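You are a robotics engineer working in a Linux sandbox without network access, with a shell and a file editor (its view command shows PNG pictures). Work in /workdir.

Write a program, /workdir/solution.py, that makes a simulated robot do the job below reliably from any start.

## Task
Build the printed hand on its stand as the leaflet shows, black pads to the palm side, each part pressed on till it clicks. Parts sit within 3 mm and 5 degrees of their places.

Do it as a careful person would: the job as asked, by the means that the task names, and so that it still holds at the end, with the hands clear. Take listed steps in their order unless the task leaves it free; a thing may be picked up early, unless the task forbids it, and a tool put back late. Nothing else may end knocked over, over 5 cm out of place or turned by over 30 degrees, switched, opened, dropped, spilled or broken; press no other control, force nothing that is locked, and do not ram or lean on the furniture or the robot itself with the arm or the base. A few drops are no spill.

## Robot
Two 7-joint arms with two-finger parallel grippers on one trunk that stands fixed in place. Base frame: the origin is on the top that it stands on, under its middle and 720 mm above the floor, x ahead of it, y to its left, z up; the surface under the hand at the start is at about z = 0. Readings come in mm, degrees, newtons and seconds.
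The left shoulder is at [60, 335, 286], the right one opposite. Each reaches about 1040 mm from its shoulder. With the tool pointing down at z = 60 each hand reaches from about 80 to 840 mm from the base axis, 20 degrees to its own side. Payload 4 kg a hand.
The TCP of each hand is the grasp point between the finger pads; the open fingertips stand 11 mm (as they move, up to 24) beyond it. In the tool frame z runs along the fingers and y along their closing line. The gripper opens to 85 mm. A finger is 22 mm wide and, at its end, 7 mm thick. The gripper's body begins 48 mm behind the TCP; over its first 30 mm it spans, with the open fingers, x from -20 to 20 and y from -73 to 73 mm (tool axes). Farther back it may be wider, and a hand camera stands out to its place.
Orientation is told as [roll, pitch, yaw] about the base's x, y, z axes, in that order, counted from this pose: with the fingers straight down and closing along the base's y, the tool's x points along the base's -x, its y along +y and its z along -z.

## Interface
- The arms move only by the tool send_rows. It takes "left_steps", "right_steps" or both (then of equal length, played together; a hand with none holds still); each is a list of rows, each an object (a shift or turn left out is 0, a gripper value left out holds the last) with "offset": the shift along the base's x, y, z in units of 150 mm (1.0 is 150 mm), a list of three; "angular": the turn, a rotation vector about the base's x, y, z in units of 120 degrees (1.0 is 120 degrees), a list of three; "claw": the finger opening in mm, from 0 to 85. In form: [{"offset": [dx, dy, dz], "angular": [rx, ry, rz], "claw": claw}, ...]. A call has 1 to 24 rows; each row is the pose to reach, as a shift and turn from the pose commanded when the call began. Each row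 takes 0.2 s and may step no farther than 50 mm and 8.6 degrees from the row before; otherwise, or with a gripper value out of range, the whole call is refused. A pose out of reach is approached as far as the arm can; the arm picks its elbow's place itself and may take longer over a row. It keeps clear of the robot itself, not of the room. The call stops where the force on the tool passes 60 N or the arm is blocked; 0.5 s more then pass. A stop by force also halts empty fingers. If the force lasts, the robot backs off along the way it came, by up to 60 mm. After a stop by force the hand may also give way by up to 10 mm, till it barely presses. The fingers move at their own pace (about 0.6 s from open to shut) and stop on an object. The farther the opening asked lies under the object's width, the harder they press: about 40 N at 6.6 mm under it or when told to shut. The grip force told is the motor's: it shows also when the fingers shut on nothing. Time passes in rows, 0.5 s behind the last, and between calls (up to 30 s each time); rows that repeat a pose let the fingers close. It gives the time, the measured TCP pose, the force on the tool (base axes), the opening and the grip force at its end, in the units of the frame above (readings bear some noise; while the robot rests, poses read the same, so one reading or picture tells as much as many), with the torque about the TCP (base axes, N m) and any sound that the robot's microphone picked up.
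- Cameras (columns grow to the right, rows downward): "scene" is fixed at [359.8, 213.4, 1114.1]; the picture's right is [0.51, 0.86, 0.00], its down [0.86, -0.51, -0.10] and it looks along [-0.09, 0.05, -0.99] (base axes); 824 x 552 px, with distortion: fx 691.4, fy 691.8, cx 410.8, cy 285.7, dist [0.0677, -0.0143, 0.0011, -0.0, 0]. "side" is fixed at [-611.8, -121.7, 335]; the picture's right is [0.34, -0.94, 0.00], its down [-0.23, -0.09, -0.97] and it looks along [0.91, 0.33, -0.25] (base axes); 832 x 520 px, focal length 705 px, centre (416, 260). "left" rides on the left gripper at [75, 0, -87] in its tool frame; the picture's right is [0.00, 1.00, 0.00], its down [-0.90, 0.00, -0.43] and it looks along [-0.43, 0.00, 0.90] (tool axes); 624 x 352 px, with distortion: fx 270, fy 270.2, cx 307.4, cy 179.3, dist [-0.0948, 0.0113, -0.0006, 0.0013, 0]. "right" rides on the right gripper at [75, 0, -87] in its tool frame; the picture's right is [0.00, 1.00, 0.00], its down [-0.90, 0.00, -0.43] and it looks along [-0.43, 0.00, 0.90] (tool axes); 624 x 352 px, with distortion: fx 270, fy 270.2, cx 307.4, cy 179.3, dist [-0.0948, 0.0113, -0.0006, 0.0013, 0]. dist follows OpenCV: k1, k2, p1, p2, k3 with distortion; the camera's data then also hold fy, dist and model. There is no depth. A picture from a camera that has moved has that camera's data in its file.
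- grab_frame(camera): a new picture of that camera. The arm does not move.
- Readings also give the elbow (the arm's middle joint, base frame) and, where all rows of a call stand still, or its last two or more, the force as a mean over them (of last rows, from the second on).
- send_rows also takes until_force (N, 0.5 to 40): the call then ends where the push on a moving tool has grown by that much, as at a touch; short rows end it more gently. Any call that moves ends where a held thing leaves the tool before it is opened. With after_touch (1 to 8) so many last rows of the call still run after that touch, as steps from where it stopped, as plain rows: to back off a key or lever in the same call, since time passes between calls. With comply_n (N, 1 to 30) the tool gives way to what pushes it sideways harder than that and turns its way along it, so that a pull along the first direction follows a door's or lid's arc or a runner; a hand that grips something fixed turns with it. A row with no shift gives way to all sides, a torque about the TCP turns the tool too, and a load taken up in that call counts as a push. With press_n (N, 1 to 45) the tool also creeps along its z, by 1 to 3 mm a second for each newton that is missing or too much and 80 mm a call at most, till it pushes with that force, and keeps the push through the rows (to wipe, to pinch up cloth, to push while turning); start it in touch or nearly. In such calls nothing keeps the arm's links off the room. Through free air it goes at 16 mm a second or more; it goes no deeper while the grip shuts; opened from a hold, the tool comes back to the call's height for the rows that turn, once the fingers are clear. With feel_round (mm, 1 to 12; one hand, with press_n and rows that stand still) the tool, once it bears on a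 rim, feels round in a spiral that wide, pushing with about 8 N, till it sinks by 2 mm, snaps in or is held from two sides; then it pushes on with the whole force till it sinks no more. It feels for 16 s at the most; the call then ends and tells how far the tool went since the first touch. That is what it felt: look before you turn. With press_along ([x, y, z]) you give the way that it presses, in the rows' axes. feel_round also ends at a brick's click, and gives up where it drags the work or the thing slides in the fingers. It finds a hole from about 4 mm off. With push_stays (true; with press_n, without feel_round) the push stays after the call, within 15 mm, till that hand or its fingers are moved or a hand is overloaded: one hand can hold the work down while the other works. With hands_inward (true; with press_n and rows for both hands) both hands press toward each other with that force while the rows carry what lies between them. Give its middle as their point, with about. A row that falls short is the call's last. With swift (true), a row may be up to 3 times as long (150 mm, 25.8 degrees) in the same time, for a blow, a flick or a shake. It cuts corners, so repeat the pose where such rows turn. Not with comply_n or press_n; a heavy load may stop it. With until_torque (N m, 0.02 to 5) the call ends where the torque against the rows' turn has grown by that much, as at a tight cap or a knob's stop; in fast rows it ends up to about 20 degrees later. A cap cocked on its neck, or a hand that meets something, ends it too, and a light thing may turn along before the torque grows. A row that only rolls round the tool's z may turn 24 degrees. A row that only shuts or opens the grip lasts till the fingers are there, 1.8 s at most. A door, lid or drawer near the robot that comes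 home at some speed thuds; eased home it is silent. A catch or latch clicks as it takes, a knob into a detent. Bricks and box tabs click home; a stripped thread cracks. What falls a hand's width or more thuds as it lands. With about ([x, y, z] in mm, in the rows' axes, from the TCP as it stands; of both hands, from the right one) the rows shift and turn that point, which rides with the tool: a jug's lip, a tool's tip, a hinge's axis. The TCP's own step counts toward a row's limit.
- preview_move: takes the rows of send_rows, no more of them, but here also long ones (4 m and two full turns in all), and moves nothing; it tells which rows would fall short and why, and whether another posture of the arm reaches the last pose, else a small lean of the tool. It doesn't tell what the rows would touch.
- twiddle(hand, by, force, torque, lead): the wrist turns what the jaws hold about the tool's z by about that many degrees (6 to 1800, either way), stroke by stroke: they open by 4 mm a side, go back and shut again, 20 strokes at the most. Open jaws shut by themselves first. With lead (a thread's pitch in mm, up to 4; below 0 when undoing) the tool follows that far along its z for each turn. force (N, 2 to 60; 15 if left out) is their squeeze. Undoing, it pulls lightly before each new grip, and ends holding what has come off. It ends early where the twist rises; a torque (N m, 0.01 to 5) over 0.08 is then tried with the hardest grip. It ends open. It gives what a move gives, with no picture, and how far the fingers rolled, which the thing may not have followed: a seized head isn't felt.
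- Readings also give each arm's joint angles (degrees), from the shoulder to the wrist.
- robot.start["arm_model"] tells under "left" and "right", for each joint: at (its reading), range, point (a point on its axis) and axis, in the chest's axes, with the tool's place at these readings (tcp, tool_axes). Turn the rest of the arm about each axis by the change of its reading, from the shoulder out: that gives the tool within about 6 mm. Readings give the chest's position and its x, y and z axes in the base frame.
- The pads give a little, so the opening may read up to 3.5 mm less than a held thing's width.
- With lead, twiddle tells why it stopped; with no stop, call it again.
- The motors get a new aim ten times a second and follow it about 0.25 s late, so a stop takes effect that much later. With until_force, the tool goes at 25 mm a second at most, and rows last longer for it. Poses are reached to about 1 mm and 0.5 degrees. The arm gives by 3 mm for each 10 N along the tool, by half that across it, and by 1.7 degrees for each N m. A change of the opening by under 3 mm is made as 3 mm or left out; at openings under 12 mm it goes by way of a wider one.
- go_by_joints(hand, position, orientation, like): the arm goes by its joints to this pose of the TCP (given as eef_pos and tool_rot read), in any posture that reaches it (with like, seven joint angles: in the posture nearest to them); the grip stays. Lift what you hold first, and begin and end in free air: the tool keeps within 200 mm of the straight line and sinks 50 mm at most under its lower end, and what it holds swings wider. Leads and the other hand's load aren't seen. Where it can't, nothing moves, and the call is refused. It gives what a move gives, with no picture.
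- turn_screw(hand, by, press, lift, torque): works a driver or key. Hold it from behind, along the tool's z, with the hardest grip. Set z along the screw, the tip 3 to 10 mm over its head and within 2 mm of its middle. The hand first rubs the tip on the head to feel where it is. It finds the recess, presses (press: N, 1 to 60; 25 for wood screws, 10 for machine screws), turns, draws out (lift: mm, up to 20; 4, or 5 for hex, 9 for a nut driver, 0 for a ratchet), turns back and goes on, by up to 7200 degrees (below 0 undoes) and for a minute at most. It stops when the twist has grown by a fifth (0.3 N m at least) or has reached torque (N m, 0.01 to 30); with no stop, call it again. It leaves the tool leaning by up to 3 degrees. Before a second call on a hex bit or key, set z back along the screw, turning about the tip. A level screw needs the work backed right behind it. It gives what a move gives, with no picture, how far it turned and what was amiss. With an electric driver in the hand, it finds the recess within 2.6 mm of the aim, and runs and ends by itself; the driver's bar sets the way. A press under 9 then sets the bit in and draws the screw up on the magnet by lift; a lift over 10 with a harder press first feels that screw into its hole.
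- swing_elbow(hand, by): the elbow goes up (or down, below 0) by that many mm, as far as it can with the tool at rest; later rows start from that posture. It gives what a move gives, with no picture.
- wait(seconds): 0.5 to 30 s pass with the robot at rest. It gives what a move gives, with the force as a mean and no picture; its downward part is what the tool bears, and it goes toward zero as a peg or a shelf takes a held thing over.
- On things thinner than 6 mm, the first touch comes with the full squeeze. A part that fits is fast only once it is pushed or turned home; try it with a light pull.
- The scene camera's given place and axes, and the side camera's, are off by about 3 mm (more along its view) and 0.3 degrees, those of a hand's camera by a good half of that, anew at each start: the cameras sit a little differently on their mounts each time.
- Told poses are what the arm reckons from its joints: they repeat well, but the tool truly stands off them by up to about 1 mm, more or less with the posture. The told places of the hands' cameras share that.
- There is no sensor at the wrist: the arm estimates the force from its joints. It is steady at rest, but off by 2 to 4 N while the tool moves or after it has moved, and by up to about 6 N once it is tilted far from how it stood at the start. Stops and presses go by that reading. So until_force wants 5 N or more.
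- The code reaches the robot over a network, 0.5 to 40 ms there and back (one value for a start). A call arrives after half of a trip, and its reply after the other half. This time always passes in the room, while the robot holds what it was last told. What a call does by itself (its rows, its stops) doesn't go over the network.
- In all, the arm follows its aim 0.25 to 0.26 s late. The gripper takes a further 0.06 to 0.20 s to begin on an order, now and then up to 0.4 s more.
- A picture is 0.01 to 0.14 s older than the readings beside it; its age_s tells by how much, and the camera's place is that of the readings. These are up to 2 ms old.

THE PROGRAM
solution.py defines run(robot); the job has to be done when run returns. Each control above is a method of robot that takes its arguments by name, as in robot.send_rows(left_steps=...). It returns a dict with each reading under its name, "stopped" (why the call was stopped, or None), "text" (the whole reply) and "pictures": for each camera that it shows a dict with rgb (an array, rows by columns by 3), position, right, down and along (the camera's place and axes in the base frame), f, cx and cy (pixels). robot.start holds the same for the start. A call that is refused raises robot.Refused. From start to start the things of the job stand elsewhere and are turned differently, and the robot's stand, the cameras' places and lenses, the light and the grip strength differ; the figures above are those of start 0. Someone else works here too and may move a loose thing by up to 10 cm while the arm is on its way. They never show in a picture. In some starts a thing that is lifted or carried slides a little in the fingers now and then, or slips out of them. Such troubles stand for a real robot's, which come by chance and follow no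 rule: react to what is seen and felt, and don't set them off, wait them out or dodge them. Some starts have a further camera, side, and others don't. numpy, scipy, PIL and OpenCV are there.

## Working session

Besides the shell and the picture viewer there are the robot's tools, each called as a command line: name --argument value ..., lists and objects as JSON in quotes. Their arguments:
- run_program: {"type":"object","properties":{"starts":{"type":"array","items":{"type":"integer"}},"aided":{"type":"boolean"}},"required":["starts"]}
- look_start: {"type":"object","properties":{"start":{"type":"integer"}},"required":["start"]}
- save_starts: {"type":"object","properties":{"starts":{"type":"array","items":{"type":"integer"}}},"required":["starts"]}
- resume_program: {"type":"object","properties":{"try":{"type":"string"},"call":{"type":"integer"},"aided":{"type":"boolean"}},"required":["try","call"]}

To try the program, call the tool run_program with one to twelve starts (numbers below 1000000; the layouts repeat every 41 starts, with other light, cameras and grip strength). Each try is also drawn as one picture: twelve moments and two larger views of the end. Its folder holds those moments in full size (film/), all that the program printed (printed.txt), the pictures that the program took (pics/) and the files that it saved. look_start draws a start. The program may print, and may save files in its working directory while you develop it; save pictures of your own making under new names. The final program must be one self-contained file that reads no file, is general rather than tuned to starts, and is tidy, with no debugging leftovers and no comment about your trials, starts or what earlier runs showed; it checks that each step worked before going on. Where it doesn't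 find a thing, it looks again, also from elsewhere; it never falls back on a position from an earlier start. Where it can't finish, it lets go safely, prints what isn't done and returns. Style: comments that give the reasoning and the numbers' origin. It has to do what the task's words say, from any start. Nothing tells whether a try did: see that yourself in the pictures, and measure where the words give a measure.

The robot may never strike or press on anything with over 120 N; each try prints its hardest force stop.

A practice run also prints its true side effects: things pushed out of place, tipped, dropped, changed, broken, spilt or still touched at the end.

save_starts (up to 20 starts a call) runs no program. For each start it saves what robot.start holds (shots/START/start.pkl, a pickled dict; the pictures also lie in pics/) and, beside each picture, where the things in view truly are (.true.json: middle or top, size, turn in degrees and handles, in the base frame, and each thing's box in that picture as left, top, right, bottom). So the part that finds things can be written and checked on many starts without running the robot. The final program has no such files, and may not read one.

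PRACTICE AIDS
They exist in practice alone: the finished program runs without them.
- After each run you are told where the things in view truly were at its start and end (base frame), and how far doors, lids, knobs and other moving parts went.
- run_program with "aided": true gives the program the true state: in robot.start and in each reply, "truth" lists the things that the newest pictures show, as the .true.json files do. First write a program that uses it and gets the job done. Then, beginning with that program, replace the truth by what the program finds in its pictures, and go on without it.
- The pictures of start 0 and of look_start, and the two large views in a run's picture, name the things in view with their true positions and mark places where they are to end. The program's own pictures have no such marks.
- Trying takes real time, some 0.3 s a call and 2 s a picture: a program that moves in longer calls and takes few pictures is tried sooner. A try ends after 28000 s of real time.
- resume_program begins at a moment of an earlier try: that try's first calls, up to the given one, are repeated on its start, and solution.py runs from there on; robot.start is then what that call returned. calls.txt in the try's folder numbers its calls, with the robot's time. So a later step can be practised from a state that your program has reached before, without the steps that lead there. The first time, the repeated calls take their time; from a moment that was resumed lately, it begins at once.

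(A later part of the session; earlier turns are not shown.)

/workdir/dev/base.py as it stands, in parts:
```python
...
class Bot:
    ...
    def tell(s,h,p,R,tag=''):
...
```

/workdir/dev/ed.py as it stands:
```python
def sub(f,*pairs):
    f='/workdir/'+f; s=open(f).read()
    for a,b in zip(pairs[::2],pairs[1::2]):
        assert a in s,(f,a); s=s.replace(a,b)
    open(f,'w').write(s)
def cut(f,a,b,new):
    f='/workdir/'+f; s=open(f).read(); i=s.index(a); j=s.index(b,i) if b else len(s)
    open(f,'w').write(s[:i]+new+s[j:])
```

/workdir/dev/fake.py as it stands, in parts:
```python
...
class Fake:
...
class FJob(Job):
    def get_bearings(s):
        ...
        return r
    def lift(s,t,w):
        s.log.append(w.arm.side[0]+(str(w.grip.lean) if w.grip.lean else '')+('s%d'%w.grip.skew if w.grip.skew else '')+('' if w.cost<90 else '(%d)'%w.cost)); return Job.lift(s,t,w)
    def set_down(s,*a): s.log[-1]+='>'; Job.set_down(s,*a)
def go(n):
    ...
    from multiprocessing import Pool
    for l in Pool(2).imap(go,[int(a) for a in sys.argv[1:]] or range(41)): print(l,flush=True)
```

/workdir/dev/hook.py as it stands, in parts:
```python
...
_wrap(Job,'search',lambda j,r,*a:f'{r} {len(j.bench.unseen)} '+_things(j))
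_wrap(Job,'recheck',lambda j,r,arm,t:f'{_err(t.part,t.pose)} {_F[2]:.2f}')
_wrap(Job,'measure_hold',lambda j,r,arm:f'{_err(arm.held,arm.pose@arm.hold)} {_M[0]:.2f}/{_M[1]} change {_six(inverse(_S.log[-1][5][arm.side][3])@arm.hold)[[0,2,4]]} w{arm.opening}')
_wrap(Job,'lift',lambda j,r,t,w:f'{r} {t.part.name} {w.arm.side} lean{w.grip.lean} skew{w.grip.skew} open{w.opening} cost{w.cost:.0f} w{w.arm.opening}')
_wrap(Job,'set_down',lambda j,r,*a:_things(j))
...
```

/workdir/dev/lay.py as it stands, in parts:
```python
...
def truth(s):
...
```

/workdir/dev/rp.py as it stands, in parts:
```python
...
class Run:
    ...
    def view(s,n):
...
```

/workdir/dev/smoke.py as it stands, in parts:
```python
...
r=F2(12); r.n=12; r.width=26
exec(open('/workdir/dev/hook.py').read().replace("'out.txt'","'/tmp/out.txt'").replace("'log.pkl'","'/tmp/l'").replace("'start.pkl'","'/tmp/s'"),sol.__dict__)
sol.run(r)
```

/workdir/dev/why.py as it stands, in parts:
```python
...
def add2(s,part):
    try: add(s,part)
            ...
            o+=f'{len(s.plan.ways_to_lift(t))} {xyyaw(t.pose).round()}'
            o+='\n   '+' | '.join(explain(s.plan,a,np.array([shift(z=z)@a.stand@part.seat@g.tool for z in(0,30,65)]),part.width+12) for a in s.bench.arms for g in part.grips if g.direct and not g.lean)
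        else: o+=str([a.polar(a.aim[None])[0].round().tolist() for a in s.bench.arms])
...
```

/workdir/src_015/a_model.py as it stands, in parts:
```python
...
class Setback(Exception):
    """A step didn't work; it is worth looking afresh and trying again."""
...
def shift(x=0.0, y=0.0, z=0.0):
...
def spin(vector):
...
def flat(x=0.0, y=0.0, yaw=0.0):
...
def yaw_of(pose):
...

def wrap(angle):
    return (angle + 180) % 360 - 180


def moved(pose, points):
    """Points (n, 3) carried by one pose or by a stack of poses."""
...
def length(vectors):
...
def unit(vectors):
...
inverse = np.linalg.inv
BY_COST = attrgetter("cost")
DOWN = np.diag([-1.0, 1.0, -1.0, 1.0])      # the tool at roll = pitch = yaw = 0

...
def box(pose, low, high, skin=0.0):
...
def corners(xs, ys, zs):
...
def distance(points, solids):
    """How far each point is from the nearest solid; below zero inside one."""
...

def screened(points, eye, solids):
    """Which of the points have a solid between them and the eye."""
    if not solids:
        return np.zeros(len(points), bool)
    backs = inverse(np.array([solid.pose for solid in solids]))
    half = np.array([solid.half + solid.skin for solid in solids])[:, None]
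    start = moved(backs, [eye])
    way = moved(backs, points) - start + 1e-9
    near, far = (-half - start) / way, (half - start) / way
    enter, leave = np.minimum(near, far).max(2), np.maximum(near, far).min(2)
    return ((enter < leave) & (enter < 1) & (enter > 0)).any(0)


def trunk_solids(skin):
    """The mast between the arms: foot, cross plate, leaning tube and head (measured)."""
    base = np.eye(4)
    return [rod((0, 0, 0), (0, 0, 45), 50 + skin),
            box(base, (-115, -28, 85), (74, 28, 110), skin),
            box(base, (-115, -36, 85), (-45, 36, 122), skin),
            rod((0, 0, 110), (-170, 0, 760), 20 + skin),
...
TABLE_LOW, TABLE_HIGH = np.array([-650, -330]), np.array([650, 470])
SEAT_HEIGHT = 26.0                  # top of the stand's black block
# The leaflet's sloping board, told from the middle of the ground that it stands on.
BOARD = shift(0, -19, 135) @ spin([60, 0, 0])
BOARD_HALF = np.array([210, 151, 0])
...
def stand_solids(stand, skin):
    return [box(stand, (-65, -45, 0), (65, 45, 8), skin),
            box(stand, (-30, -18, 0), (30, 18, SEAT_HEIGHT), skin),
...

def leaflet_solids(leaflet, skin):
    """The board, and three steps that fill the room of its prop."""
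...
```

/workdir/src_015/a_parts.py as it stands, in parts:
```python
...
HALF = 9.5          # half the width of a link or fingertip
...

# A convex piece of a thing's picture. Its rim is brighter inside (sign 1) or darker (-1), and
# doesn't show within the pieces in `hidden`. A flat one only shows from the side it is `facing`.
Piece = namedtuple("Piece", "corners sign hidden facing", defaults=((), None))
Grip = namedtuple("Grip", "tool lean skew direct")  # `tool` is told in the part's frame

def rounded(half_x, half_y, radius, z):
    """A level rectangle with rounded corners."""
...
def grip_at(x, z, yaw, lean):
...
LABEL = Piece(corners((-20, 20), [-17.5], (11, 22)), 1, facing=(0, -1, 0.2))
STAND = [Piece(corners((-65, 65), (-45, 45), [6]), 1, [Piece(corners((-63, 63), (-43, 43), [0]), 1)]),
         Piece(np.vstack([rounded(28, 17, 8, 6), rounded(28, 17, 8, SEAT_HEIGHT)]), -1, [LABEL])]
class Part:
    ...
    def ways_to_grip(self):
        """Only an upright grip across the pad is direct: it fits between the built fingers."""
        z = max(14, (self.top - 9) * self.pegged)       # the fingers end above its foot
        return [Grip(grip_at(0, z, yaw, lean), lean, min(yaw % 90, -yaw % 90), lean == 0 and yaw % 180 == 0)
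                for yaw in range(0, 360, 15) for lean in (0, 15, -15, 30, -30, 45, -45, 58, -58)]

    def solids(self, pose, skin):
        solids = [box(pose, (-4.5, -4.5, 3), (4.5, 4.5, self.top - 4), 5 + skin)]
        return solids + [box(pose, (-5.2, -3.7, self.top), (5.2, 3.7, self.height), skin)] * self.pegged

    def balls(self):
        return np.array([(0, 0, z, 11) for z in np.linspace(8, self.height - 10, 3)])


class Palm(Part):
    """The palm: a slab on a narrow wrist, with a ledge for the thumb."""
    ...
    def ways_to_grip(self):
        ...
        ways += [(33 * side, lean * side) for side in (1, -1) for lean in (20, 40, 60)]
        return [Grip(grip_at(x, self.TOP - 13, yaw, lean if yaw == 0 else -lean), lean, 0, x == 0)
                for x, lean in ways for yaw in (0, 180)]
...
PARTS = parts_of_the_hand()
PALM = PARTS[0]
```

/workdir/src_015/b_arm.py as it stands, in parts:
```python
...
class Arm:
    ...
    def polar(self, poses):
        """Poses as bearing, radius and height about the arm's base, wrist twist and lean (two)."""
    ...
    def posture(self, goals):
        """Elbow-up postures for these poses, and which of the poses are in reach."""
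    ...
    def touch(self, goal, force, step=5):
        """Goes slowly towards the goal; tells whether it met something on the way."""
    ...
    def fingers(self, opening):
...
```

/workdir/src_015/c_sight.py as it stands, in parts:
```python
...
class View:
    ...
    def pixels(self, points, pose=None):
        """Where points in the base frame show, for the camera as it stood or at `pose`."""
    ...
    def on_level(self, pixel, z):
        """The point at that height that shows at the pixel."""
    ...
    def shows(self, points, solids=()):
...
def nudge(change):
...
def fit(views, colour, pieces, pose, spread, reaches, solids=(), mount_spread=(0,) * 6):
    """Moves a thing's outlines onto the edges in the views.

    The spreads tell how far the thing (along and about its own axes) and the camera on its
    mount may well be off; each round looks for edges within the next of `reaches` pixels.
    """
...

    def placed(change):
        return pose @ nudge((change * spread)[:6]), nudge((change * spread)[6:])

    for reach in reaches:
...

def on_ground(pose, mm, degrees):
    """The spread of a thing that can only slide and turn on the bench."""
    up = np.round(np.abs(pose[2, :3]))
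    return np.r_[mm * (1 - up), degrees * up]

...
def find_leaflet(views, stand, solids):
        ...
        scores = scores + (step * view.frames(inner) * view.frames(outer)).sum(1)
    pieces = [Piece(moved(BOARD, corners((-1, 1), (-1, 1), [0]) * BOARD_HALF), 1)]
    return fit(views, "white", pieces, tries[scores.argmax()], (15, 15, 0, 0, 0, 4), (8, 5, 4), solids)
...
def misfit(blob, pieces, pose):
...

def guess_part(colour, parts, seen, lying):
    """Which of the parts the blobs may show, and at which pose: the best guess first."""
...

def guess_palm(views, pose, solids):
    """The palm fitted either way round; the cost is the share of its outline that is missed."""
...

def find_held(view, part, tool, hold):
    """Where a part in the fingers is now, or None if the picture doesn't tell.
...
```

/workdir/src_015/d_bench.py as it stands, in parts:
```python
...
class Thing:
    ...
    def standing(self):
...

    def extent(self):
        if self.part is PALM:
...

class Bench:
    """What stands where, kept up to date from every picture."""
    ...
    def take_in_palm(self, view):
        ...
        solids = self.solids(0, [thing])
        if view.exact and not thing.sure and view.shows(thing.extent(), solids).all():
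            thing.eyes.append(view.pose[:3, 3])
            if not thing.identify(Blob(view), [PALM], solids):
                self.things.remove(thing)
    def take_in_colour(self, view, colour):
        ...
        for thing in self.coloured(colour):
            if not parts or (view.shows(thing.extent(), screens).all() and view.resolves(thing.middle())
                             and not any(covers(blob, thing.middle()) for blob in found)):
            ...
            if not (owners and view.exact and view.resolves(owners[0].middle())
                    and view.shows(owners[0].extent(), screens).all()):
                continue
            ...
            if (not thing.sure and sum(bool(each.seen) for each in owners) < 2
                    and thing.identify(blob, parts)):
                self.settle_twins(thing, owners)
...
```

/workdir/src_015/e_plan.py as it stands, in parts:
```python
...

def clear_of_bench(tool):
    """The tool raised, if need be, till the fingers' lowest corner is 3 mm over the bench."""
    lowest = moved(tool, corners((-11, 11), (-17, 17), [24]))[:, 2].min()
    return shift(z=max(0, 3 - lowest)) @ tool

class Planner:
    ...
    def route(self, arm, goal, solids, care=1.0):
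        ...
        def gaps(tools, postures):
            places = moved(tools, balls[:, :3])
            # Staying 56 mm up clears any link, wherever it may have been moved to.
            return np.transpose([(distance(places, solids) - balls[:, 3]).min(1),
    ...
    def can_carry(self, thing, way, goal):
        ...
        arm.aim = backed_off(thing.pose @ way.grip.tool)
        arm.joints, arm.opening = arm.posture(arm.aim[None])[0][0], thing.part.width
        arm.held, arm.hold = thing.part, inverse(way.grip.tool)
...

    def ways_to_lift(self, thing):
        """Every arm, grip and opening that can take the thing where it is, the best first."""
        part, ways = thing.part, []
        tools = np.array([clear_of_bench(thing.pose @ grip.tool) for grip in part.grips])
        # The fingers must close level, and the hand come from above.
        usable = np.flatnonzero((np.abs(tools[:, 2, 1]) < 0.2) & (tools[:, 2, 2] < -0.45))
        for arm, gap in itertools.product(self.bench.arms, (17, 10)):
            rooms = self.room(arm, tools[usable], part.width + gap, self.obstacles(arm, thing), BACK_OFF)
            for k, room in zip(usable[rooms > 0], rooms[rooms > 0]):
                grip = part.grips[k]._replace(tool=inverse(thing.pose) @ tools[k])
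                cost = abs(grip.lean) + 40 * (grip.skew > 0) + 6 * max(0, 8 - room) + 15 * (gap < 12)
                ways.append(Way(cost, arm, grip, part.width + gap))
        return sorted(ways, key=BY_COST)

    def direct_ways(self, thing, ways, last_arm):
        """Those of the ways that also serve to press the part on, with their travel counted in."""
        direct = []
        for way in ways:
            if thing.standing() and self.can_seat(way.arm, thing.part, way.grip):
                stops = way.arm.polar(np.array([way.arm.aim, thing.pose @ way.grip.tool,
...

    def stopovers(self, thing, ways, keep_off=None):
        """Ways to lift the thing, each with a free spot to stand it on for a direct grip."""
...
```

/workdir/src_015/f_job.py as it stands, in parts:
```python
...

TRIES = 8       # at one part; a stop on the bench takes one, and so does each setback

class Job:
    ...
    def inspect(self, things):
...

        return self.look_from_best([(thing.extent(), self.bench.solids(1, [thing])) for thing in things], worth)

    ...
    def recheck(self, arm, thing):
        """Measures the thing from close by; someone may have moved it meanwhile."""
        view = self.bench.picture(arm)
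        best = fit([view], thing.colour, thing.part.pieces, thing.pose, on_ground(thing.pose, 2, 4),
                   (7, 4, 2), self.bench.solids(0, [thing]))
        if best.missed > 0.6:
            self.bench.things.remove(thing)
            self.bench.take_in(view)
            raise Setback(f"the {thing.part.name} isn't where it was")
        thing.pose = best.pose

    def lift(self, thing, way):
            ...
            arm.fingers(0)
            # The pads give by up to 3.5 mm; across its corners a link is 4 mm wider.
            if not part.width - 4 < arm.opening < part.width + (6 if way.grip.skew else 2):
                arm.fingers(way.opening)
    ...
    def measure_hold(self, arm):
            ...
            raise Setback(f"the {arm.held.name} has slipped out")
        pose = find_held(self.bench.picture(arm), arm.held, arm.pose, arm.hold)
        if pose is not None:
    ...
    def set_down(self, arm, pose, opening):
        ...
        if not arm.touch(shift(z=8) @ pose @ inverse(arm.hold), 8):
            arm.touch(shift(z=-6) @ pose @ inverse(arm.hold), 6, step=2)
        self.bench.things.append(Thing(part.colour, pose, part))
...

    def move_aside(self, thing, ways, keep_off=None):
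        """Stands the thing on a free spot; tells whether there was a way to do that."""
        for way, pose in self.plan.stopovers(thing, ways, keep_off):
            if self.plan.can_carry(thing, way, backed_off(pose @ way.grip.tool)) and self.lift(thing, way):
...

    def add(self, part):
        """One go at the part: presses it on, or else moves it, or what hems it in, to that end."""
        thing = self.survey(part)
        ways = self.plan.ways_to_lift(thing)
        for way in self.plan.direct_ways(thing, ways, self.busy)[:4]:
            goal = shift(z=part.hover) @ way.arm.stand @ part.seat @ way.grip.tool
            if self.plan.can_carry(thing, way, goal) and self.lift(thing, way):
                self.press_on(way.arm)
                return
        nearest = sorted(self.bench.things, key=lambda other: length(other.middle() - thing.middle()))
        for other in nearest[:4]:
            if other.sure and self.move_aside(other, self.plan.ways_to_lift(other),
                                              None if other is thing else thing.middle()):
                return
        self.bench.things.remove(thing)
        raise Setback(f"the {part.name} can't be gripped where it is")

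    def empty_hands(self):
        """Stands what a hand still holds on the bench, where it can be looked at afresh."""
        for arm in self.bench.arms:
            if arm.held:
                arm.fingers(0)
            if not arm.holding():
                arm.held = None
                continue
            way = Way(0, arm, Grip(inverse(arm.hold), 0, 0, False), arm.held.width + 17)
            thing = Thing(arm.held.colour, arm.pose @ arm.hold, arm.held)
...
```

View /workdir/v/m.png

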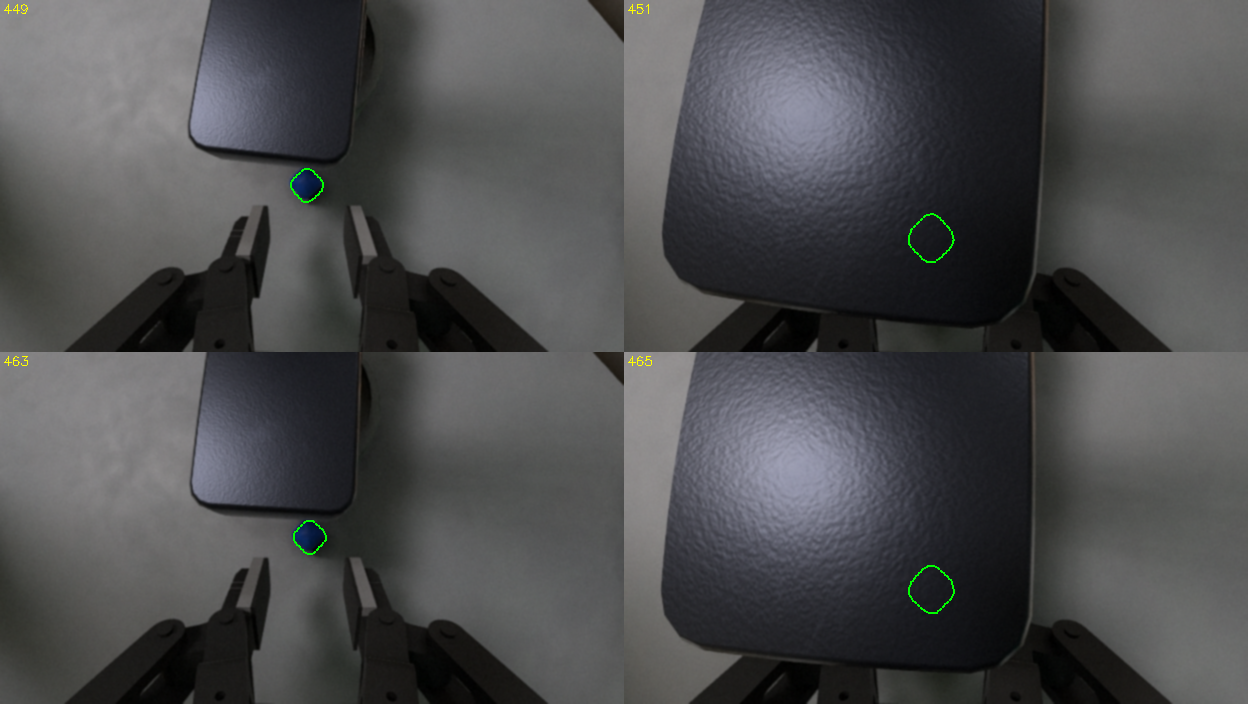

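```bash
cd /workdir && export OMP_NUM_THREADS=1 OPENBLAS_NUM_THREADS=1; python - <<'E'
import sys; sys.path.insert(0,'dev')
from ed import *
# ---- model
cut('src/a_model.py','def screened(','def trunk_solids','''def screened(points, eye, solids):
    """Which of the points have a solid between them and the eye."""
    if not solids:
        return np.zeros(len(points), bool)
    poses, halves, skins = (np.array(column) for column in zip(*solids))
    backs, bounds = inverse(poses), (halves + skins[:, None])[:, None]
    start = moved(backs, [eye])
    way = moved(backs, points) - start + 1e-9
    near, far = (-bounds - start) / way, (bounds - start) / way
    enter = np.minimum(near, far).max(2, initial=0)
    leave = np.maximum(near, far).min(2, initial=1)
    # Where a line of sight crosses a solid's bounds, some of its points are tried on the shape.
    k, n = np.nonzero(enter < leave)
    tried = start[k] + np.linspace(enter[k, n], leave[k, n], 7).T[:, 1:-1, None] * way[k, n, None]
    hit = length(np.maximum(np.abs(tried) - halves[k, None], 0)).min(1) <= skins[k]
    return np.isin(np.arange(len(points)), n[hit])


''')
sub('src/a_model.py','def wrap(angle):','''def lean_of(tool):
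    """How far the fingers are from pointing straight down."""
    return np.degrees(np.arccos(np.clip(-tool[..., 2, 2], -1, 1)))


def wrap(angle):''',
"SEAT_HEIGHT = 26.0                  # top of the stand's black block\n","""PLATE = np.array([65, 45, 6])       # a top corner of the stand's plate
SEAT_HEIGHT = 26.0                  # top of its black block
""",
"""    return [box(stand, (-65, -45, 0), (65, 45, 8), skin),""",
'''    """The plate, as high as its screws' heads; the block; the block's peg."""
    return [box(stand, PLATE * (-1, -1, 0), PLATE + (0, 0, 2), skin),''',
'def leaflet_solids(','''def ground_at(stand, point):
    """The height of what a loose thing rests on there: the bench or the stand's plate."""
    return PLATE[2] * (np.abs(moved(inverse(stand), [point])[0, :2]) < PLATE[:2]).all()


def leaflet_solids(''')
# ---- parts
sub('src/a_parts.py','''Grip = namedtuple("Grip", "tool lean skew direct")  # `tool` is told in the part's frame''',
'''# A grip's tool pose is told in the part's frame. A direct one also serves to press the part on.
Grip = namedtuple("Grip", "tool width direct")''',
"STAND = [Piece(corners((-65, 65), (-45, 45), [6]), 1, [Piece(corners((-63, 63), (-43, 43), [0]), 1)]),",
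"STAND = [Piece(SQUARE * PLATE, 1, [Piece(SQUARE * (PLATE - (2, 2, 6)), 1)]),")
sub('src/a_model.py','DOWN = np.diag(','SQUARE = np.array([(-1, -1, 1), (-1, 1, 1), (1, -1, 1), (1, 1, 1)], float)\nDOWN = np.diag(')
cut('src/a_parts.py','''        """Only an upright grip across the pad''','    def solids(self, pose, skin):','''        """Only an upright grip across the pad is direct: it fits between the built fingers."""
        z = max(14, (self.top - 9) * self.pegged)       # the fingers end above its foot
        grips = []
        for yaw in range(0, 360, 15):
            width = np.ptp(moved(flat(yaw=yaw), rounded(HALF, HALF, 5.5, 0))[:, 1])
            grips += [Grip(grip_at(0, z, yaw, lean), width, lean == 0 and yaw % 180 == 0)
                      for lean in (0, 15, -15, 30, -30, 45, -45, 58, -58, 90, -90, 120, -120)]
            # One that has rolled up against something can still be taken by its ends.
            grips += [Grip(shift(z=self.height / 2) @ flat(yaw=yaw) @ spin([side, 0, 0])
                           @ grip_at(0, 0, 0, 0), self.height, False) for side in (90, -90)]
        return grips

''')
sub('src/a_parts.py',"lean if yaw == 0 else -lean), lean, 0, x == 0)","lean if yaw == 0 else -lean), self.width, x == 0)")
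# ---- sight
sub('src/c_sight.py','''    The spreads tell how far the thing (along and about its own axes) and the camera on its
    mount may well be off; each round looks for edges within the next of `reaches` pixels.''','''    The spreads tell how far the thing (along and about its axes, set level) and the camera on
    its mount may well be off; each round looks for edges within the next of `reaches` pixels.''',
'''    def placed(change):
        return pose @ nudge((change * spread)[:6]), nudge((change * spread)[6:])
''','''    level = shift(*pose[:3, 3]) @ flat(yaw=yaw_of(pose))
    attitude = inverse(level) @ pose

    def placed(change):
        return level @ nudge((change * spread)[:6]) @ attitude, nudge((change * spread)[6:])
''',"* 0.01\n\n    level","* 0.01\n    level",
'''def on_ground(pose, mm, degrees):
    """The spread of a thing that can only slide and turn on the bench."""
    up = np.round(np.abs(pose[2, :3]))
    return np.r_[mm * (1 - up), degrees * up]''','''def on_ground(mm, degrees):
    """The spread of a thing that can only slide and turn on the bench."""
    return mm, mm, 0, 0, 0, degrees''',"on_ground(pose, ","on_ground(",
"corners((-1, 1), (-1, 1), [0]) * BOARD_HALF","SQUARE * BOARD_HALF")
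cut('src/c_sight.py','def guess_part(','def guess_palm(','''def guess_part(parts, seen, lying, stand):
    """Which of the parts, all of one colour, the blobs may show, and how: the best guess first."""
    def judged(part, pieces, pose):
        costs = np.array([misfit(blob, pieces, pose) for blob in seen])
        return Guess(costs.mean(), part, pose, costs)

    def spot(z):
        return np.mean([blob.view.on_level(blob.pixel, z) for blob in seen], 0)

    rough, guesses = [], []
    for part, quarter in itertools.product(parts, range(4 if lying else 1)):
        z = HALF if lying else part.middle[2]
        middle = spot(z + ground_at(stand, spot(z + PLATE[2] / 2)))
        poses = [shift(*middle) @ flat(yaw=90 * quarter + yaw) @ spin([90 * lying, 0, 0])
                 @ shift(*-part.middle) for yaw in range(0, 90, 15)]
        bare = [piece for piece in part.pieces if piece.sign > 0]
        rough.append(min((judged(part, bare, pose) for pose in poses), key=BY_COST))
    for _, part, pose, _ in sorted(rough, key=BY_COST)[:2 + lying]:
        # It may also lie on a rounded corner, which is 1.7 mm farther out than a side.
        for turn in range(0, 360, 45 if lying else 90):
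            start = shift(z=1.7 * (turn % 90 > 0)) @ pose @ flat(yaw=turn)
            best = fit([blob.view for blob in seen], part.colour, part.pieces, start,
                       on_ground(3, 10), (5, 3, 2))
            guesses.append(judged(part, part.pieces, best.pose))
    return sorted(guesses, key=BY_COST)


''')
cut('src/c_sight.py','def find_held(',None,'''def find_held(view, arm):
    """Where the part in the arm's fingers is now, or None if the picture doesn't tell.

    The jaws shade its sides, so only its ends count. One picture can't tell a slide along the
    line of sight; the part is taken to have gone the way its weight pulls.
    """
    part = arm.held
    view.blinds = [box(arm.pose @ flat(yaw=yaw), (-12, arm.opening / 2 - 3.2, -30), (12, 50, 60))
                   for yaw in (0, 180) if part is not PALM]
    fits = []
    for drop in (0, 4, 8, 12):
        best = fit([view], part.colour, part.pieces, shift(z=-drop) @ arm.pose @ arm.hold,
                   part.play, (7, 4, 3, 2))
        fits.append(best._replace(missed=best.missed + drop / 150))     # short slides are likelier
        if best.missed < 0.35:
            break
    best = min(fits, key=attrgetter("missed"))
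    return best.pose if best.missed < 0.6 else None
''')
# ---- bench
cut('src/d_bench.py','    def extent(self):','class Bench','''    def extent(self, solids):
        """Points that must all show for it to show whole; the stand's plate may hide its foot."""
        if self.part is PALM:
            return moved(self.pose, corners((-47, 0, 47), (-13, 13), [Palm.TOP]))
        height = self.part.height if self.part else 42
        points = moved(self.pose, corners((-9, 9), (-9, 9), (2, 18, height)))
        points[:, 2] = np.maximum(points[:, 2], PLATE[2] + 4)
        # Its place may be a rough one, but it is surely not inside anything else.
        gaps = distance(points, solids)
        return points[gaps >= min(1, gaps.max())]

    def identify(self, blob, guess, limit):
        """Weighs a new sight of it with the last three, or alone: it may have been nudged since."""
        for seen in [self.seen[-3:] + [blob]] + [[blob]] * bool(self.seen):
            best, *others = guess(seen)
            if best.cost < limit:
                self.part, self.pose, self.seen = best.part, best.pose, seen
                # Of a fallen part it is enough to know which end is its foot.
                axes = np.s_[:3, 1 if self.standing() else 2:3]
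                rivals = [other for other in others if other.part is not best.part
                          or (other.pose * best.pose)[axes].sum(0).min() < 0.75]
                # One view at least must tell plainly against each rival. A pad that is seen at
                # all squarely covers 10 to 30 % of a part; chance makes up to 3 %.
                self.sure = len(seen) > 1 and all((rival.costs - best.costs).max() > 0.055
                                                  for rival in rivals)
                return True
        return False


''')
sub('src/d_bench.py',"view.shows(thing.extent(), solids).all():","view.shows(thing.extent(solids), solids).all():",
"thing.identify(Blob(view), [PALM], solids):","thing.identify(view, lambda views: guess_palm(views, thing.pose, solids), 0.3):",
"view.shows(thing.extent(), screens)","view.shows(thing.extent(screens), screens)",
"owners[0].extent(), screens","owners[0].extent(screens), screens",
"thing.identify(blob, parts)):","thing.identify(blob, lambda seen: guess_part(parts, seen, self.stand), 0.15)):")
sub('src/c_sight.py','def guess_part(parts, seen, lying, stand):','def guess_part(parts, seen, stand, lying=False):',
'''            guesses.append(judged(part, part.pieces, best.pose))
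''','''            guesses.append(judged(part, part.pieces, best.pose))
    if not lying and min(guesses, key=BY_COST).cost > 0.06:
        guesses += guess_part(parts, seen, stand, lying=True)
''')
# ---- plan
sub('src/e_plan.py','''def clear_of_bench(tool):
    """The tool raised, if need be, till the fingers' lowest corner is 3 mm over the bench."""
    lowest = moved(tool, corners((-11, 11), (-17, 17), [24]))[:, 2].min()
    return shift(z=max(0, 3 - lowest)) @ tool''','''def raised(tools, floor=2):
    """The tools raised, where need be, till the fingers' lowest corner is at that height."""
    tools = tools.copy()
    tools[..., 2, 3] += np.maximum(floor - moved(tools, SQUARE * (11, 17, 24))[..., 2].min(-1), 0)
    return tools''',
"arm.joints, arm.opening = arm.posture(arm.aim[None])[0][0], thing.part.width","arm.joints, arm.opening = arm.posture(arm.aim[None])[0][0], way.grip.width",
"# Staying 56 mm up clears any link, wherever it may have been moved to.","# The bench counts as 50 mm high, since a link may have been moved to anywhere on it.")
cut('src/e_plan.py','    def ways_to_lift(','    def direct_ways(','''    def ways_to_lift(self, thing):
        """Every arm, grip and opening that can take the thing where it is, the best first."""
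        part, ways = thing.part, []
        grips = [grip for grip in part.grips if from_above(thing.pose @ grip.tool)]
        # Beside the stand's plate, or on it, the fingers have to stop higher.
        for arm, gap, floor in itertools.product(self.bench.arms, (17, 10), (2, PLATE[2] + 3.6)):
            tools = raised(thing.pose @ np.array([grip.tool for grip in grips]), floor)
            openings = np.round([grip.width + gap for grip in grips])
            for opening in set(openings):
                some = np.flatnonzero(openings == opening)
                rooms = self.room(arm, tools[some], opening, self.obstacles(arm, thing), BACK_OFF)
                for k, room in zip(some[rooms > 0], rooms[rooms > 0]):
                    grip = grips[k]._replace(tool=inverse(thing.pose) @ tools[k])
                    cost = lean_of(tools[k]) + 40 * (grip.width > part.width + 1)
                    cost += 6 * max(0, 8 - room) + 15 * (gap < 12) + 8 * floor
                    ways.append(Way(cost, arm, grip, opening))
        return sorted(ways, key=BY_COST)

''')
cut('src/e_plan.py','    def stopovers(',None,'''    def free_spots(self, thing, keep_off):
        """Points on the bench with room round them, the handiest first."""
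        bench = self.bench
        spots = bench.grid(35, 20, 70)
        free = distance(spots, bench.solids(1, [thing]))
        effort = length(spots - thing.middle()) + 0.5 * length(spots - bench.stand[:3, 3])
        effort += 6 * np.maximum(80 - free, 0)
        effort += 5 * np.maximum(140 - spots[:, 0], 0)      # better well before the mast
        if keep_off is not None:
            effort += 10 * np.maximum(150 - length(spots - keep_off), 0)
        effort[free < (85 if thing.part is PALM else 35)] = np.inf
        return spots[np.argsort(effort)] * (1, 1, 0)

    def stopovers(self, thing, ways, keep_off=None):
        """Ways to lift the thing, each with a pose on a free spot where it is easier to take.

        It is stood up for a direct grip. A fallen part that the hand can't lean in on far
        enough for that is laid down again, turned so that it can.
        """
        part = thing.part
        nexts = [(arm, grip) for arm, grip in itertools.product(self.bench.arms, part.grips)
                 if grip.direct and lean_of(grip.tool) < 1 and self.can_seat(arm, part, grip)]
        yield from self.ways_to_put(thing, ways, np.eye(4), nexts, keep_off)
        if not thing.standing():
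            middle = thing.middle()
            lying = shift(*-middle[:2], -ground_at(self.bench.stand, middle)) @ thing.pose
            nexts = [(arm, grip) for arm, grip in itertools.product(self.bench.arms, part.grips)
                     if from_above(lying @ grip.tool) and abs(lean_of(grip.tool) - 45) < 1]
            yield from self.ways_to_put(thing, ways, lying, nexts, keep_off)

    def ways_to_put(self, thing, ways, attitude, nexts, keep_off):
        """Ways and poses to put the thing down in that attitude for one of the next grips."""
        def cost(way):
            leans = lean_of(np.array([thing.pose, attitude]) @ way.grip.tool)
            return way.cost + leans.max() - leans[0]

        ways = sorted((way for way in ways if from_above(attitude @ way.grip.tool)), key=cost)[:16]
        spots = self.free_spots(thing, keep_off)
        for batch in (spots[:25], spots[25:100:2], spots[100:300:4]) if ways else ():
            poses = np.array([flat(x, y, yaw) for x, y, _ in batch for yaw in range(0, 360, 30)])
            poses, handy = poses @ attitude, np.zeros(len(poses), bool)
            for arm, grip in nexts:
                # A spot must still serve when the part ends up a little off it.
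                inward = shift(*15 * unit(arm.base - batch.mean(0)))
                handy |= np.all([self.room(arm, raised(off @ poses @ grip.tool), grip.width + 17,
                                           self.obstacles(arm, thing), BACK_OFF) > 5
                                 for off in (np.eye(4), inward)], 0)
            for way in ways if handy.any() else ():
                arm, tools = way.arm, raised(poses[handy] @ way.grip.tool)
                rooms = self.room(arm, tools, way.opening, self.obstacles(arm, thing), BACK_OFF)
                change = arm.polar(tools) - arm.polar((thing.pose @ way.grip.tool)[None])
                costs = np.abs(change) @ (6, 1, 0, 2, 4, 4) + 20 * np.maximum(6 - rooms, 0)
                if rooms.max() > 0:
                    yield way, poses[handy][np.where(rooms > 0, costs, np.inf).argmin()]
''')
sub('src/e_plan.py','def raised(','''def from_above(tool):
    """Whether the fingers close level and lean no more than the hand's body allows."""
    return abs(tool[2, 1]) < 0.2 and lean_of(tool) < 62


def raised(''')
# ---- job
sub('src/f_job.py',"TRIES = 8 ","TRIES = 12",
"        return self.look_from_best([(thing.extent(), self.bench.solids(1, [thing])) for thing in things], worth)",
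"""        screens = [self.bench.solids(1, [thing]) for thing in things]
        return self.look_from_best([(thing.extent(solids), solids)
                                    for thing, solids in zip(things, screens)], worth)""",
'''        view = self.bench.picture(arm)
        best = fit([view], thing.colour, thing.part.pieces, thing.pose, on_ground(thing.pose, 2, 4),
                   (7, 4, 2), self.bench.solids(0, [thing]))
        if best.missed > 0.6:''','''        view, solids = self.bench.picture(arm), self.bench.solids(0, [thing])
        best = fit([view], thing.colour, thing.part.pieces, thing.pose, on_ground(2, 4), (7, 4, 2),
                   solids)
        if best.missed < 0.6:
            thing.pose = best.pose
        elif screened(thing.extent(solids), view.pose[:3, 3], solids).mean() < 0.3:''',
'''isn't where it was")
        thing.pose = best.pose
''','''isn't where it was")
''',
'''            # The pads give by up to 3.5 mm; across its corners a link is 4 mm wider.
            if not part.width - 4 < arm.opening < part.width + (6 if way.grip.skew else 2):''',
'''            # The pads give by up to 3.5 mm; across its corners a link is 3.4 mm wider.
            if not part.width - 4 < arm.opening < way.grip.width + (2 if way.grip.direct else 6):''',
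"find_held(self.bench.picture(arm), arm.held, arm.pose, arm.hold)","find_held(self.bench.picture(arm), arm)",
"arm.touch(shift(z=-6) @ pose @ inverse(arm.hold), 6, step=2)","arm.touch(raised(shift(z=-6) @ pose @ inverse(arm.hold), 0.5), 6, step=2)",
"Grip(inverse(arm.hold), 0, 0, False), arm.held.width + 17)","Grip(inverse(arm.hold), arm.opening, False), arm.opening + 17)")
cut('src/f_job.py','    def add(self, part):','    def empty_hands','''    def add(self, part):
        """One go at the part: presses it on, or else moves it, or what is in its way, to that end."""
        bench = self.bench
        thing = self.survey(part)
        others = sorted((other for other in bench.things if other.sure and other is not thing),
                        key=lambda other: length(other.middle() - thing.middle()))
        seated = part.solids(bench.stand @ part.seat, 0)
        if any(distance(other.extent([]), seated).min() < 20 and self.move_aside(other)
               for other in others):
            return
        for way in self.plan.direct_ways(thing, self.busy)[:4]:
            goal = shift(z=part.hover) @ way.arm.stand @ part.seat @ way.grip.tool
            if self.plan.can_carry(thing, way, goal) and self.lift(thing, way):
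                self.press_on(way.arm)
                return
        # A leaning hand comes low over the bench for some 130 mm.
        if not (self.move_aside(thing)
                or any(length(other.middle() - thing.middle()) < 130
                       and self.move_aside(other, thing.middle()) for other in others)):
            bench.things.remove(thing)
            raise Setback(f"the {part.name} can't be gripped where it is")

''')
sub('src/f_job.py','''    def move_aside(self, thing, ways, keep_off=None):
        """Stands the thing on a free spot; tells whether there was a way to do that."""
        for way, pose in self.plan.stopovers(thing, ways, keep_off):''','''    def move_aside(self, thing, keep_off=None):
        """Puts the thing on a free spot; tells whether there was a way to do that."""
        for way, pose in self.plan.stopovers(thing, self.plan.ways_to_lift(thing), keep_off):''')
sub('src/e_plan.py','''    def direct_ways(self, thing, ways, last_arm):
        """Those of the ways that also serve to press the part on, with their travel counted in."""
        direct = []
        for way in ways:''','''    def direct_ways(self, thing, last_arm):
        """The ways to lift it that also serve to press it on, with their travel counted in."""
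        direct = []
        for way in self.ways_to_lift(thing):''')
sub('dev/hook.py','{_M[0]:.2f}/{_M[1]}','{_F[2]:.2f}','lean{w.grip.lean} skew{w.grip.skew}','lean{lean_of(w.grip.tool):.0f}/{lean_of(w.arm.pose):.0f} wid{w.grip.width:.0f}')
sub('dev/fake.py',"(str(w.grip.lean) if w.grip.lean else '')+('s%d'%w.grip.skew if w.grip.skew else '')+('' if w.cost<90","('%d'%round(lean_of(w.grip.tool)) if lean_of(w.grip.tool)>1 else '')+('s' if w.grip.width>t.part.width+1 else '')+('' if w.cost<106")
E
cd dev && time python why.py $(seq 0 40) | cut -c1-150
```

```text
multiprocessing.pool.RemoteTraceback: 
"""
Traceback (most recent call last):
  File "/workdir/dev/why.py", line 26, in g2
    try: return go(int(n))
                ~~^^^^^^^^
  File "/workdir/dev/fake.py", line 58, in go
    try: j.work()
         ~~~~~~^^
  File "/workdir/src/f_job.py", line 311, in work
    self.get_bearings()
    ~~~~~~~~~~~~~~~~~^^
  File "/workdir/dev/fake.py", line 30, in get_bearings
    b=s.bench; x,y,a=STANDS[str(s.n%41)]; b.stand=flat(x,y,round(a/45)*45); T=truth(s.n); b.leaflet=flat(*T['leaflet']['centre'][:2],T['leaflet']['yaw'])
                                                                                                          ~^^^^^^^^^^^
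KeyError: 'leaflet'
"""

The above exception was the direct cause of the following exception:

Traceback (most recent call last):
  File "/workdir/dev/why.py", line 29, in <module>
    for l in Pool(2).imap(g2,sys.argv[1:]): print(l)
             ~~~~~~~~~~~~^^^^^^^^^^^^^^^^^
KeyError: 'leaflet'

real	0m1.195s
user	0m0.889s
sys	0m0.202s
```

```bash
cd /workdir/dev && export OMP_NUM_THREADS=1 OPENBLAS_NUM_THREADS=1; cat lay.py | head -20; python -c "
from sol import *
print([n for n in list(range(43))+[82] if 'leaflet' not in truth(n)])"; time python why.py $(seq 1 41) 2>&1| cut -c1-150
```

```text
import json,glob,pickle,numpy as np,cv2,sys
sys.path.insert(0,'dev')
from montage import montage
def truth(s):
    T={}
    for f in glob.glob(f'shots/{s}/pics/*.true.json'):
        for t in json.load(open(f))['things']: T[t['name']]=t
    return T
if __name__=='__main__':
    ims=[]
    col={'yellow':(0,220,255),'green':(0,180,0),'blue':(255,80,0),'orange':(0,120,255),'red':(0,0,255),'white':(255,255,255),'leaflet':(200,200,150)}
    names={}
    for s in list(range(43))+[82]:
        T=truth(s); st=pickle.load(open(f'shots/{s}/start.pkl','rb'))
        im=np.full((330,420,3),60,np.uint8)
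        P=lambda x,y:(int(210-y*0.28),int(250-x*0.28))
        for c in [(0,0),(60,330),(60,-330)]: cv2.circle(im,P(*c),13,(200,200,200),1)
        for n,t in T.items():
            names.setdefault(n,set()).add(tuple(t['size'])+(t['tilt'],))
            c=[v for k,v in col.items() if k in n]; c=c[0] if c else (255,0,255)
[0, 1, 2, 3, 4, 5, 6, 7, 8, 9, 10, 11, 12, 13, 14, 15, 16, 17, 18, 19, 20, 21, 22, 23, 24, 25, 26, 27, 28, 29, 30, 31, 32, 33, 34, 35, 36, 37, 38, 39, 40, 41, 42, 82]
multiprocessing.pool.RemoteTraceback: 
"""
Traceback (most recent call last):
  File "/workdir/dev/why.py", line 26, in g2
    try: return go(int(n))
                ~~^^^^^^^^
  File "/workdir/dev/fake.py", line 58, in go
    try: j.work()
         ~~~~~~^^
  File "/workdir/src/f_job.py", line 311, in work
    self.get_bearings()
    ~~~~~~~~~~~~~~~~~^^
  File "/workdir/dev/fake.py", line 30, in get_bearings
    b=s.bench; x,y,a=STANDS[str(s.n%41)]; b.stand=flat(x,y,round(a/45)*45); T=truth(s.n); b.leaflet=flat(*T['leaflet']['centre'][:2],T['leaflet']['yaw
                                                                                                          ~^^^^^^^^^^^
KeyError: 'leaflet'
"""

The above exception was the direct cause of the following exception:

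Traceback (most recent call last):
  File "/workdir/dev/why.py", line 29, in <module>
    for l in Pool(2).imap(g2,sys.argv[1:]): print(l)
             ~~~~~~~~~~~~^^^^^^^^^^^^^^^^^
KeyError: 'leaflet'
real	0m1.341s
user	0m1.077s
sys	0m0.160s
```

```bash
cd /workdir && export OMP_NUM_THREADS=1 OPENBLAS_NUM_THREADS=1; sed -i "s#glob.glob(f'shots#glob.glob(f'/workdir/shots#" dev/lay.py; time python dev/why.py $(seq 0 40) 2>&1| cut -c1-150 | tail -50
```

```text
           ^^^^^^^^^^^^^^^^^^^^
  File "/workdir/src/f_job.py", line 277, in <genexpr>
    if any(distance(other.extent([]), seated).min() < 20 and self.move_aside(other)
                                                             ~~~~~~~~~~~~~~~^^^^^^^
  File "/workdir/src/f_job.py", line 265, in move_aside
    if self.plan.can_carry(thing, way, backed_off(pose @ way.grip.tool)) and self.lift(thing, way):
                                                                             ~~~~~~~~~^^^^^^^^^^^^
  File "/workdir/dev/fake.py", line 53, in lift
    s.log.append(w.arm.side[0]+('%d'%round(lean_of(w.grip.tool)) if lean_of(w.grip.tool)>1 else '')+('s' if w.grip.width>t.part.width+1 else '')+('' i
                                                                                                                                                      
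  File "/workdir/src/f_job.py", line 194, in lift
    raise Setback(f"the fingers didn't close squarely on the {part.name}")
sol.Setback: the fingers didn't close squarely on the long green link

During handling of the above exception, another exception occurred:

Traceback (most recent call last):
  File "/workdir/dev/why.py", line 26, in g2
    try: return go(int(n))
                ~~^^^^^^^^
  File "/workdir/dev/fake.py", line 58, in go
    try: j.work()
         ~~~~~~^^
  File "/workdir/src/f_job.py", line 316, in work
    self.add(part)
    ~~~~~~~~^^^^^^
  File "/workdir/dev/fake.py", line 43, in add
    Job.add(s,part)
    ~~~~~~~^^^^^^^^
  File "/workdir/dev/why.py", line 21, in add2
    o+='\n   '+' | '.join(explain(s.plan,a,np.array([shift(z=z)@a.stand@part.seat@g.tool for z in(0,30,65)]),part.width+12) for a in s.bench.arms for 
               ~~~~~~~~~~^^^^^^^^^^^^^^^^^^^^^^^^^^^^^^^^^^^^^^^^^^^^^^^^^^^^^^^^^^^^^^^^^^^^^^^^^^^^^^^^^^^^^^^^^^^^^^^^^^^^^^^^^^^^^^^^^^^^^^^^^^^^^
  File "/workdir/dev/why.py", line 21, in <genexpr>
    o+='\n   '+' | '.join(explain(s.plan,a,np.array([shift(z=z)@a.stand@part.seat@g.tool for z in(0,30,65)]),part.width+12) for a in s.bench.arms for 
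                                                                                                                                                      
AttributeError: 'Grip' object has no attribute 'lean'
"""

The above exception was the direct cause of the following exception:

Traceback (most recent call last):
  File "/workdir/dev/why.py", line 29, in <module>
    for l in Pool(2).imap(g2,sys.argv[1:]): print(l)
             ~~~~~~~~~~~~^^^^^^^^^^^^^^^^^
AttributeError: 'Grip' object has no attribute 'lean'
real	6m27.648s
user	12m21.843s
sys	0m0.321s
```

```bash
cd /workdir && export OMP_NUM_THREADS=1 OPENBLAS_NUM_THREADS=1; python - <<'E'
import sys; sys.path.insert(0,'dev')
from ed import *
sub('dev/fake.py',"    def lift(s,t,w):\n","    def lift(s,t,w):\n        s.bench.robot.width=w.grip.width\n")
sub('dev/why.py',"not g.lean)","lean_of(g.tool)<1)","print(l)","print(l,flush=True)")
E
cat > dev/lie.py <<'E'
from fake import *
def one(seed):
    g=np.random.default_rng(seed); n=seed%41; r=Fake(n); j=FJob(r); j.n=n; j.log=['']; j.bench.look=lambda *a:None; t0=time.time()
    j.get_bearings(); b=j.bench; k=g.integers(1,15); part=PARTS[k]; b.built=PARTS[:k]
    old=b.find(part); src=old.middle() if old else b.stand[:3,3]
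    b.things=[t for t in b.things if t.part not in PARTS[:k+1]]
    S=b.solids(0); del S[5]
    while True:
        c=src+g.uniform()*(b.stand[:3,3]-src)+g.normal(0,70,3); c[2]=HALF+ground_at(b.stand,c); roll=g.integers(8)*45; c[2]+=1.7*(roll%90>0)
        P=shift(*c)@flat(yaw=g.uniform(0,360))@spin([90,0,0])@flat(yaw=roll)@shift(*-part.middle)
        ax=moved(P,[(0,0,z) for z in np.linspace(6,part.top-4,5)]); a=moved(inverse(b.stand),[c])[0,:2]
        if distance(ax,S).min()>10 and (c[2]>14 or distance(ax*(1,1,.5),b.solids(0)).min()>9) and (a>TABLE_LOW+10).all() and (a<TABLE_HIGH).all(): break
    b.things.append(Thing(part.colour,P,part)); gap=distance(ax*(1,1,.5),b.solids(0,b.things[-1:])).min()
    try:
        for i in range(6):
            j.add(part)
            if part in b.built: break
    except (Setback,AssertionError) as e: j.log.append(repr(e)[-30:])
    return part in b.built,f'{seed} {part.name} {c.round()} st{a.round()} gap{gap:.0f} cpu{time.time()-t0:.0f} '+' '.join(j.log)
if __name__=='__main__':
    from multiprocessing import Pool
    for ok,l in Pool(2).imap(one,[int(a) for a in sys.argv[1:]]): print('ok' if ok else 'FAIL',l[:150],flush=True)
E
timeout 560 python dev/lie.py $(seq 0 79) > v/lie.txt 2>&1; grep -c ^ok v/lie.txt; grep -v ^ok v/lie.txt | tail -20; grep ^ok v/lie.txt | head -14
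```

```text
69
FAIL 18 green fingertip [309. 206.  17.] st[43. 38.] gap1 cpu0  can't be gripped where it is")
FAIL 19 short green link [182.  73.  17.] st[ 30. -41.] gap1 cpu4  r> can't be gripped where it is")
FAIL 30 thumb tip [ 197. -161.   17.] st[ 56. -24.] gap1 cpu12  ls> l15> l15> l> can't be gripped where it is")
FAIL 34 thumb link [260. 245.  17.] st[-34.  37.] gap1 cpu9  r> l15> l45> can't be gripped where it is")
FAIL 40 short orange link [261.   9.  16.] st[42. -4.] gap-0 cpu7  l30> l> can't be gripped where it is")
FAIL 44 short blue link [ 181. -320.   11.] st[ 69. -92.] gap44 cpu1  can't be gripped where it is")
FAIL 48 thumb tip [ 305. -187.   17.] st[38. 36.] gap1 cpu7  l> r30> can't be gripped where it is")
FAIL 52 blue fingertip [256. 265.  16.] st[-64. -11.] gap-0 cpu0  can't be gripped where it is")
FAIL 54 long green link [284. -40.  11.] st[-171.  155.] gap10 cpu3  l> can't be gripped where it is")
FAIL 67 yellow fingertip [-64.   4.  11.] st[ 295. -123.] gap12 cpu0  can't be gripped where it is")
FAIL 75 short blue link [151. 217.  11.] st[ -6. -72.] gap16 cpu3  l45> can't be gripped where it is")
ok 0 orange fingertip [319. 137.  10.] st[26. 63.] gap13 cpu6  l58(133)> l
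ok 1 short yellow link [318. 107.  10.] st[41. 83.] gap36 cpu5  r90s(110)> l45> l
ok 2 orange fingertip [238.   8.  10.] st[-157.  -35.] gap91 cpu7  l90> r45> r
ok 3 orange fingertip [409.  31.  10.] st[-282.  136.] gap53 cpu5  l45> l
ok 4 yellow fingertip [ 346. -390.   11.] st[141.  71.] gap77 cpu5  l58s(118)> r
ok 5 short blue link [ 378. -193.   11.] st[ 52. 111.] gap53 cpu11  l90s> l45s> r
ok 6 short yellow link [183.   5.  10.] st[ 54. -88.] gap40 cpu6  l90> l45> l
ok 7 blue fingertip [361. -27.  10.] st[-122.   92.] gap68 cpu7  l58(155)> l
ok 8 yellow fingertip [131. 225.  10.] st[ 26. -94.] gap44 cpu6  r90s> l45> l
ok 9 long blue link [123. 195.  10.] st[ 129. -114.] gap79 cpu6  r90> l45> l
ok 10 yellow fingertip [ -5. 123.  11.] st[  80. -228.] gap68 cpu7  r90s> l45s> l
ok 11 thumb tip [309. 140.  17.] st[61. 42.] gap1 cpu6  r90s(114)> l45s> l
ok 12 short green link [ 295. -181.   10.] st[228.  28.] gap32 cpu5  l45> l
ok 13 green fingertip [ 376. -256.   10.] st[47. 67.] gap15 cpu6  r120> r45> r
```

```bash
cd /workdir && export OMP_NUM_THREADS=1 OPENBLAS_NUM_THREADS=1; python - <<'E'
import sys; sys.path.insert(0,'dev')
from ed import *
cut('src/a_parts.py','''        grips = []
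        for yaw in range(0, 360, 15):''','    def solids(self, pose, skin):','''        return [self.grip(grip_at(0, z, yaw, lean), lean == 0 and yaw % 180 == 0)
                for yaw in range(0, 360, 15) for lean in LEANS]

    def grip(self, tool, direct=False):
        body = np.vstack([piece.corners for piece in self.pieces if piece.sign > 0])
        return Grip(tool, 2 * np.abs(moved(inverse(tool), body)[:, 1]).max(), direct)

''')
sub('src/a_parts.py',"\n# A convex piece","LEANS = 0, 15, -15, 30, -30, 45, -45, 58, -58       # of the hand, about its closing line\n\n# A convex piece")
sub('src/e_plan.py','''        # Beside the stand's plate''','''        if not thing.standing():
            # To be fetched out of a corner it may be taken any way round, or by its ends.
            level = shift(*thing.middle()) @ flat(yaw=yaw_of(thing.pose @ spin([0, 90, 0])))
            grips += [part.grip(inverse(thing.pose) @ level @ grip_at(0, 0, yaw, lean))
                      for yaw in range(0, 360, 15) for lean in LEANS]
        # Beside the stand's plate''',
"openings = np.round([grip.width + gap for grip in grips])","openings = gap + 1 + 3 * np.round([(grip.width - 1) / 3 for grip in grips])",
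"40 * (grip.width > part.width + 1)","25 * abs(grip.width - part.width) ** 0.5")
E
timeout 560 python dev/lie.py $(grep ^FAIL v/lie.txt | cut -d' ' -f2) 0 1 2 3 4 5
```

```text
ok 18 green fingertip [309. 206.  17.] st[43. 38.] gap1 cpu10  l111s(186)> l45s(106)> l
FAIL 19 short green link [182.  73.  17.] st[ 30. -41.] gap1 cpu5  r> can't be gripped where it is")
FAIL 30 thumb tip [ 197. -161.   17.] st[ 56. -24.] gap1 cpu13  ls> l15> l15> l> can't be gripped where it is")
ok 34 thumb link [260. 245.  17.] st[-34.  37.] gap1 cpu10  l101s(201)> l45s(106)> l
FAIL 40 short orange link [261.   9.  16.] st[42. -4.] gap-0 cpu9  l30> l> can't be gripped where it is")
ok 44 short blue link [ 181. -320.   11.] st[ 69. -92.] gap44 cpu16  l75s(119)> l45s(106)> l
ok 48 thumb tip [ 305. -187.   17.] st[38. 36.] gap1 cpu10  l101s(218)> r45s(106)> r
FAIL 52 blue fingertip [256. 265.  16.] st[-64. -11.] gap-0 cpu1  can't be gripped where it is")
ok 54 long green link [284. -40.  11.] st[-171.  155.] gap10 cpu11  l104s(169)> r45s(106)> r
FAIL 67 yellow fingertip [-64.   4.  11.] st[ 295. -123.] gap12 cpu1  can't be gripped where it is")
ok 75 short blue link [151. 217.  11.] st[ -6. -72.] gap16 cpu10  r90s(164)> l45s(106)> l
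ok 0 orange fingertip [319. 137.  10.] st[26. 63.] gap13 cpu8  l58(133)> l
ok 1 short yellow link [318. 107.  10.] st[41. 83.] gap36 cpu10  l90s(117)> l45> l
ok 2 orange fingertip [238.   8.  10.] st[-157.  -35.] gap91 cpu16  l90> r45> r
ok 3 orange fingertip [409.  31.  10.] st[-282.  136.] gap53 cpu7  l45> l
ok 4 yellow fingertip [ 346. -390.   11.] st[141.  71.] gap77 cpu7  l60s> r
ok 5 short blue link [ 378. -193.   11.] st[ 52. 111.] gap53 cpu16  l90s> l45s(106)> r
```

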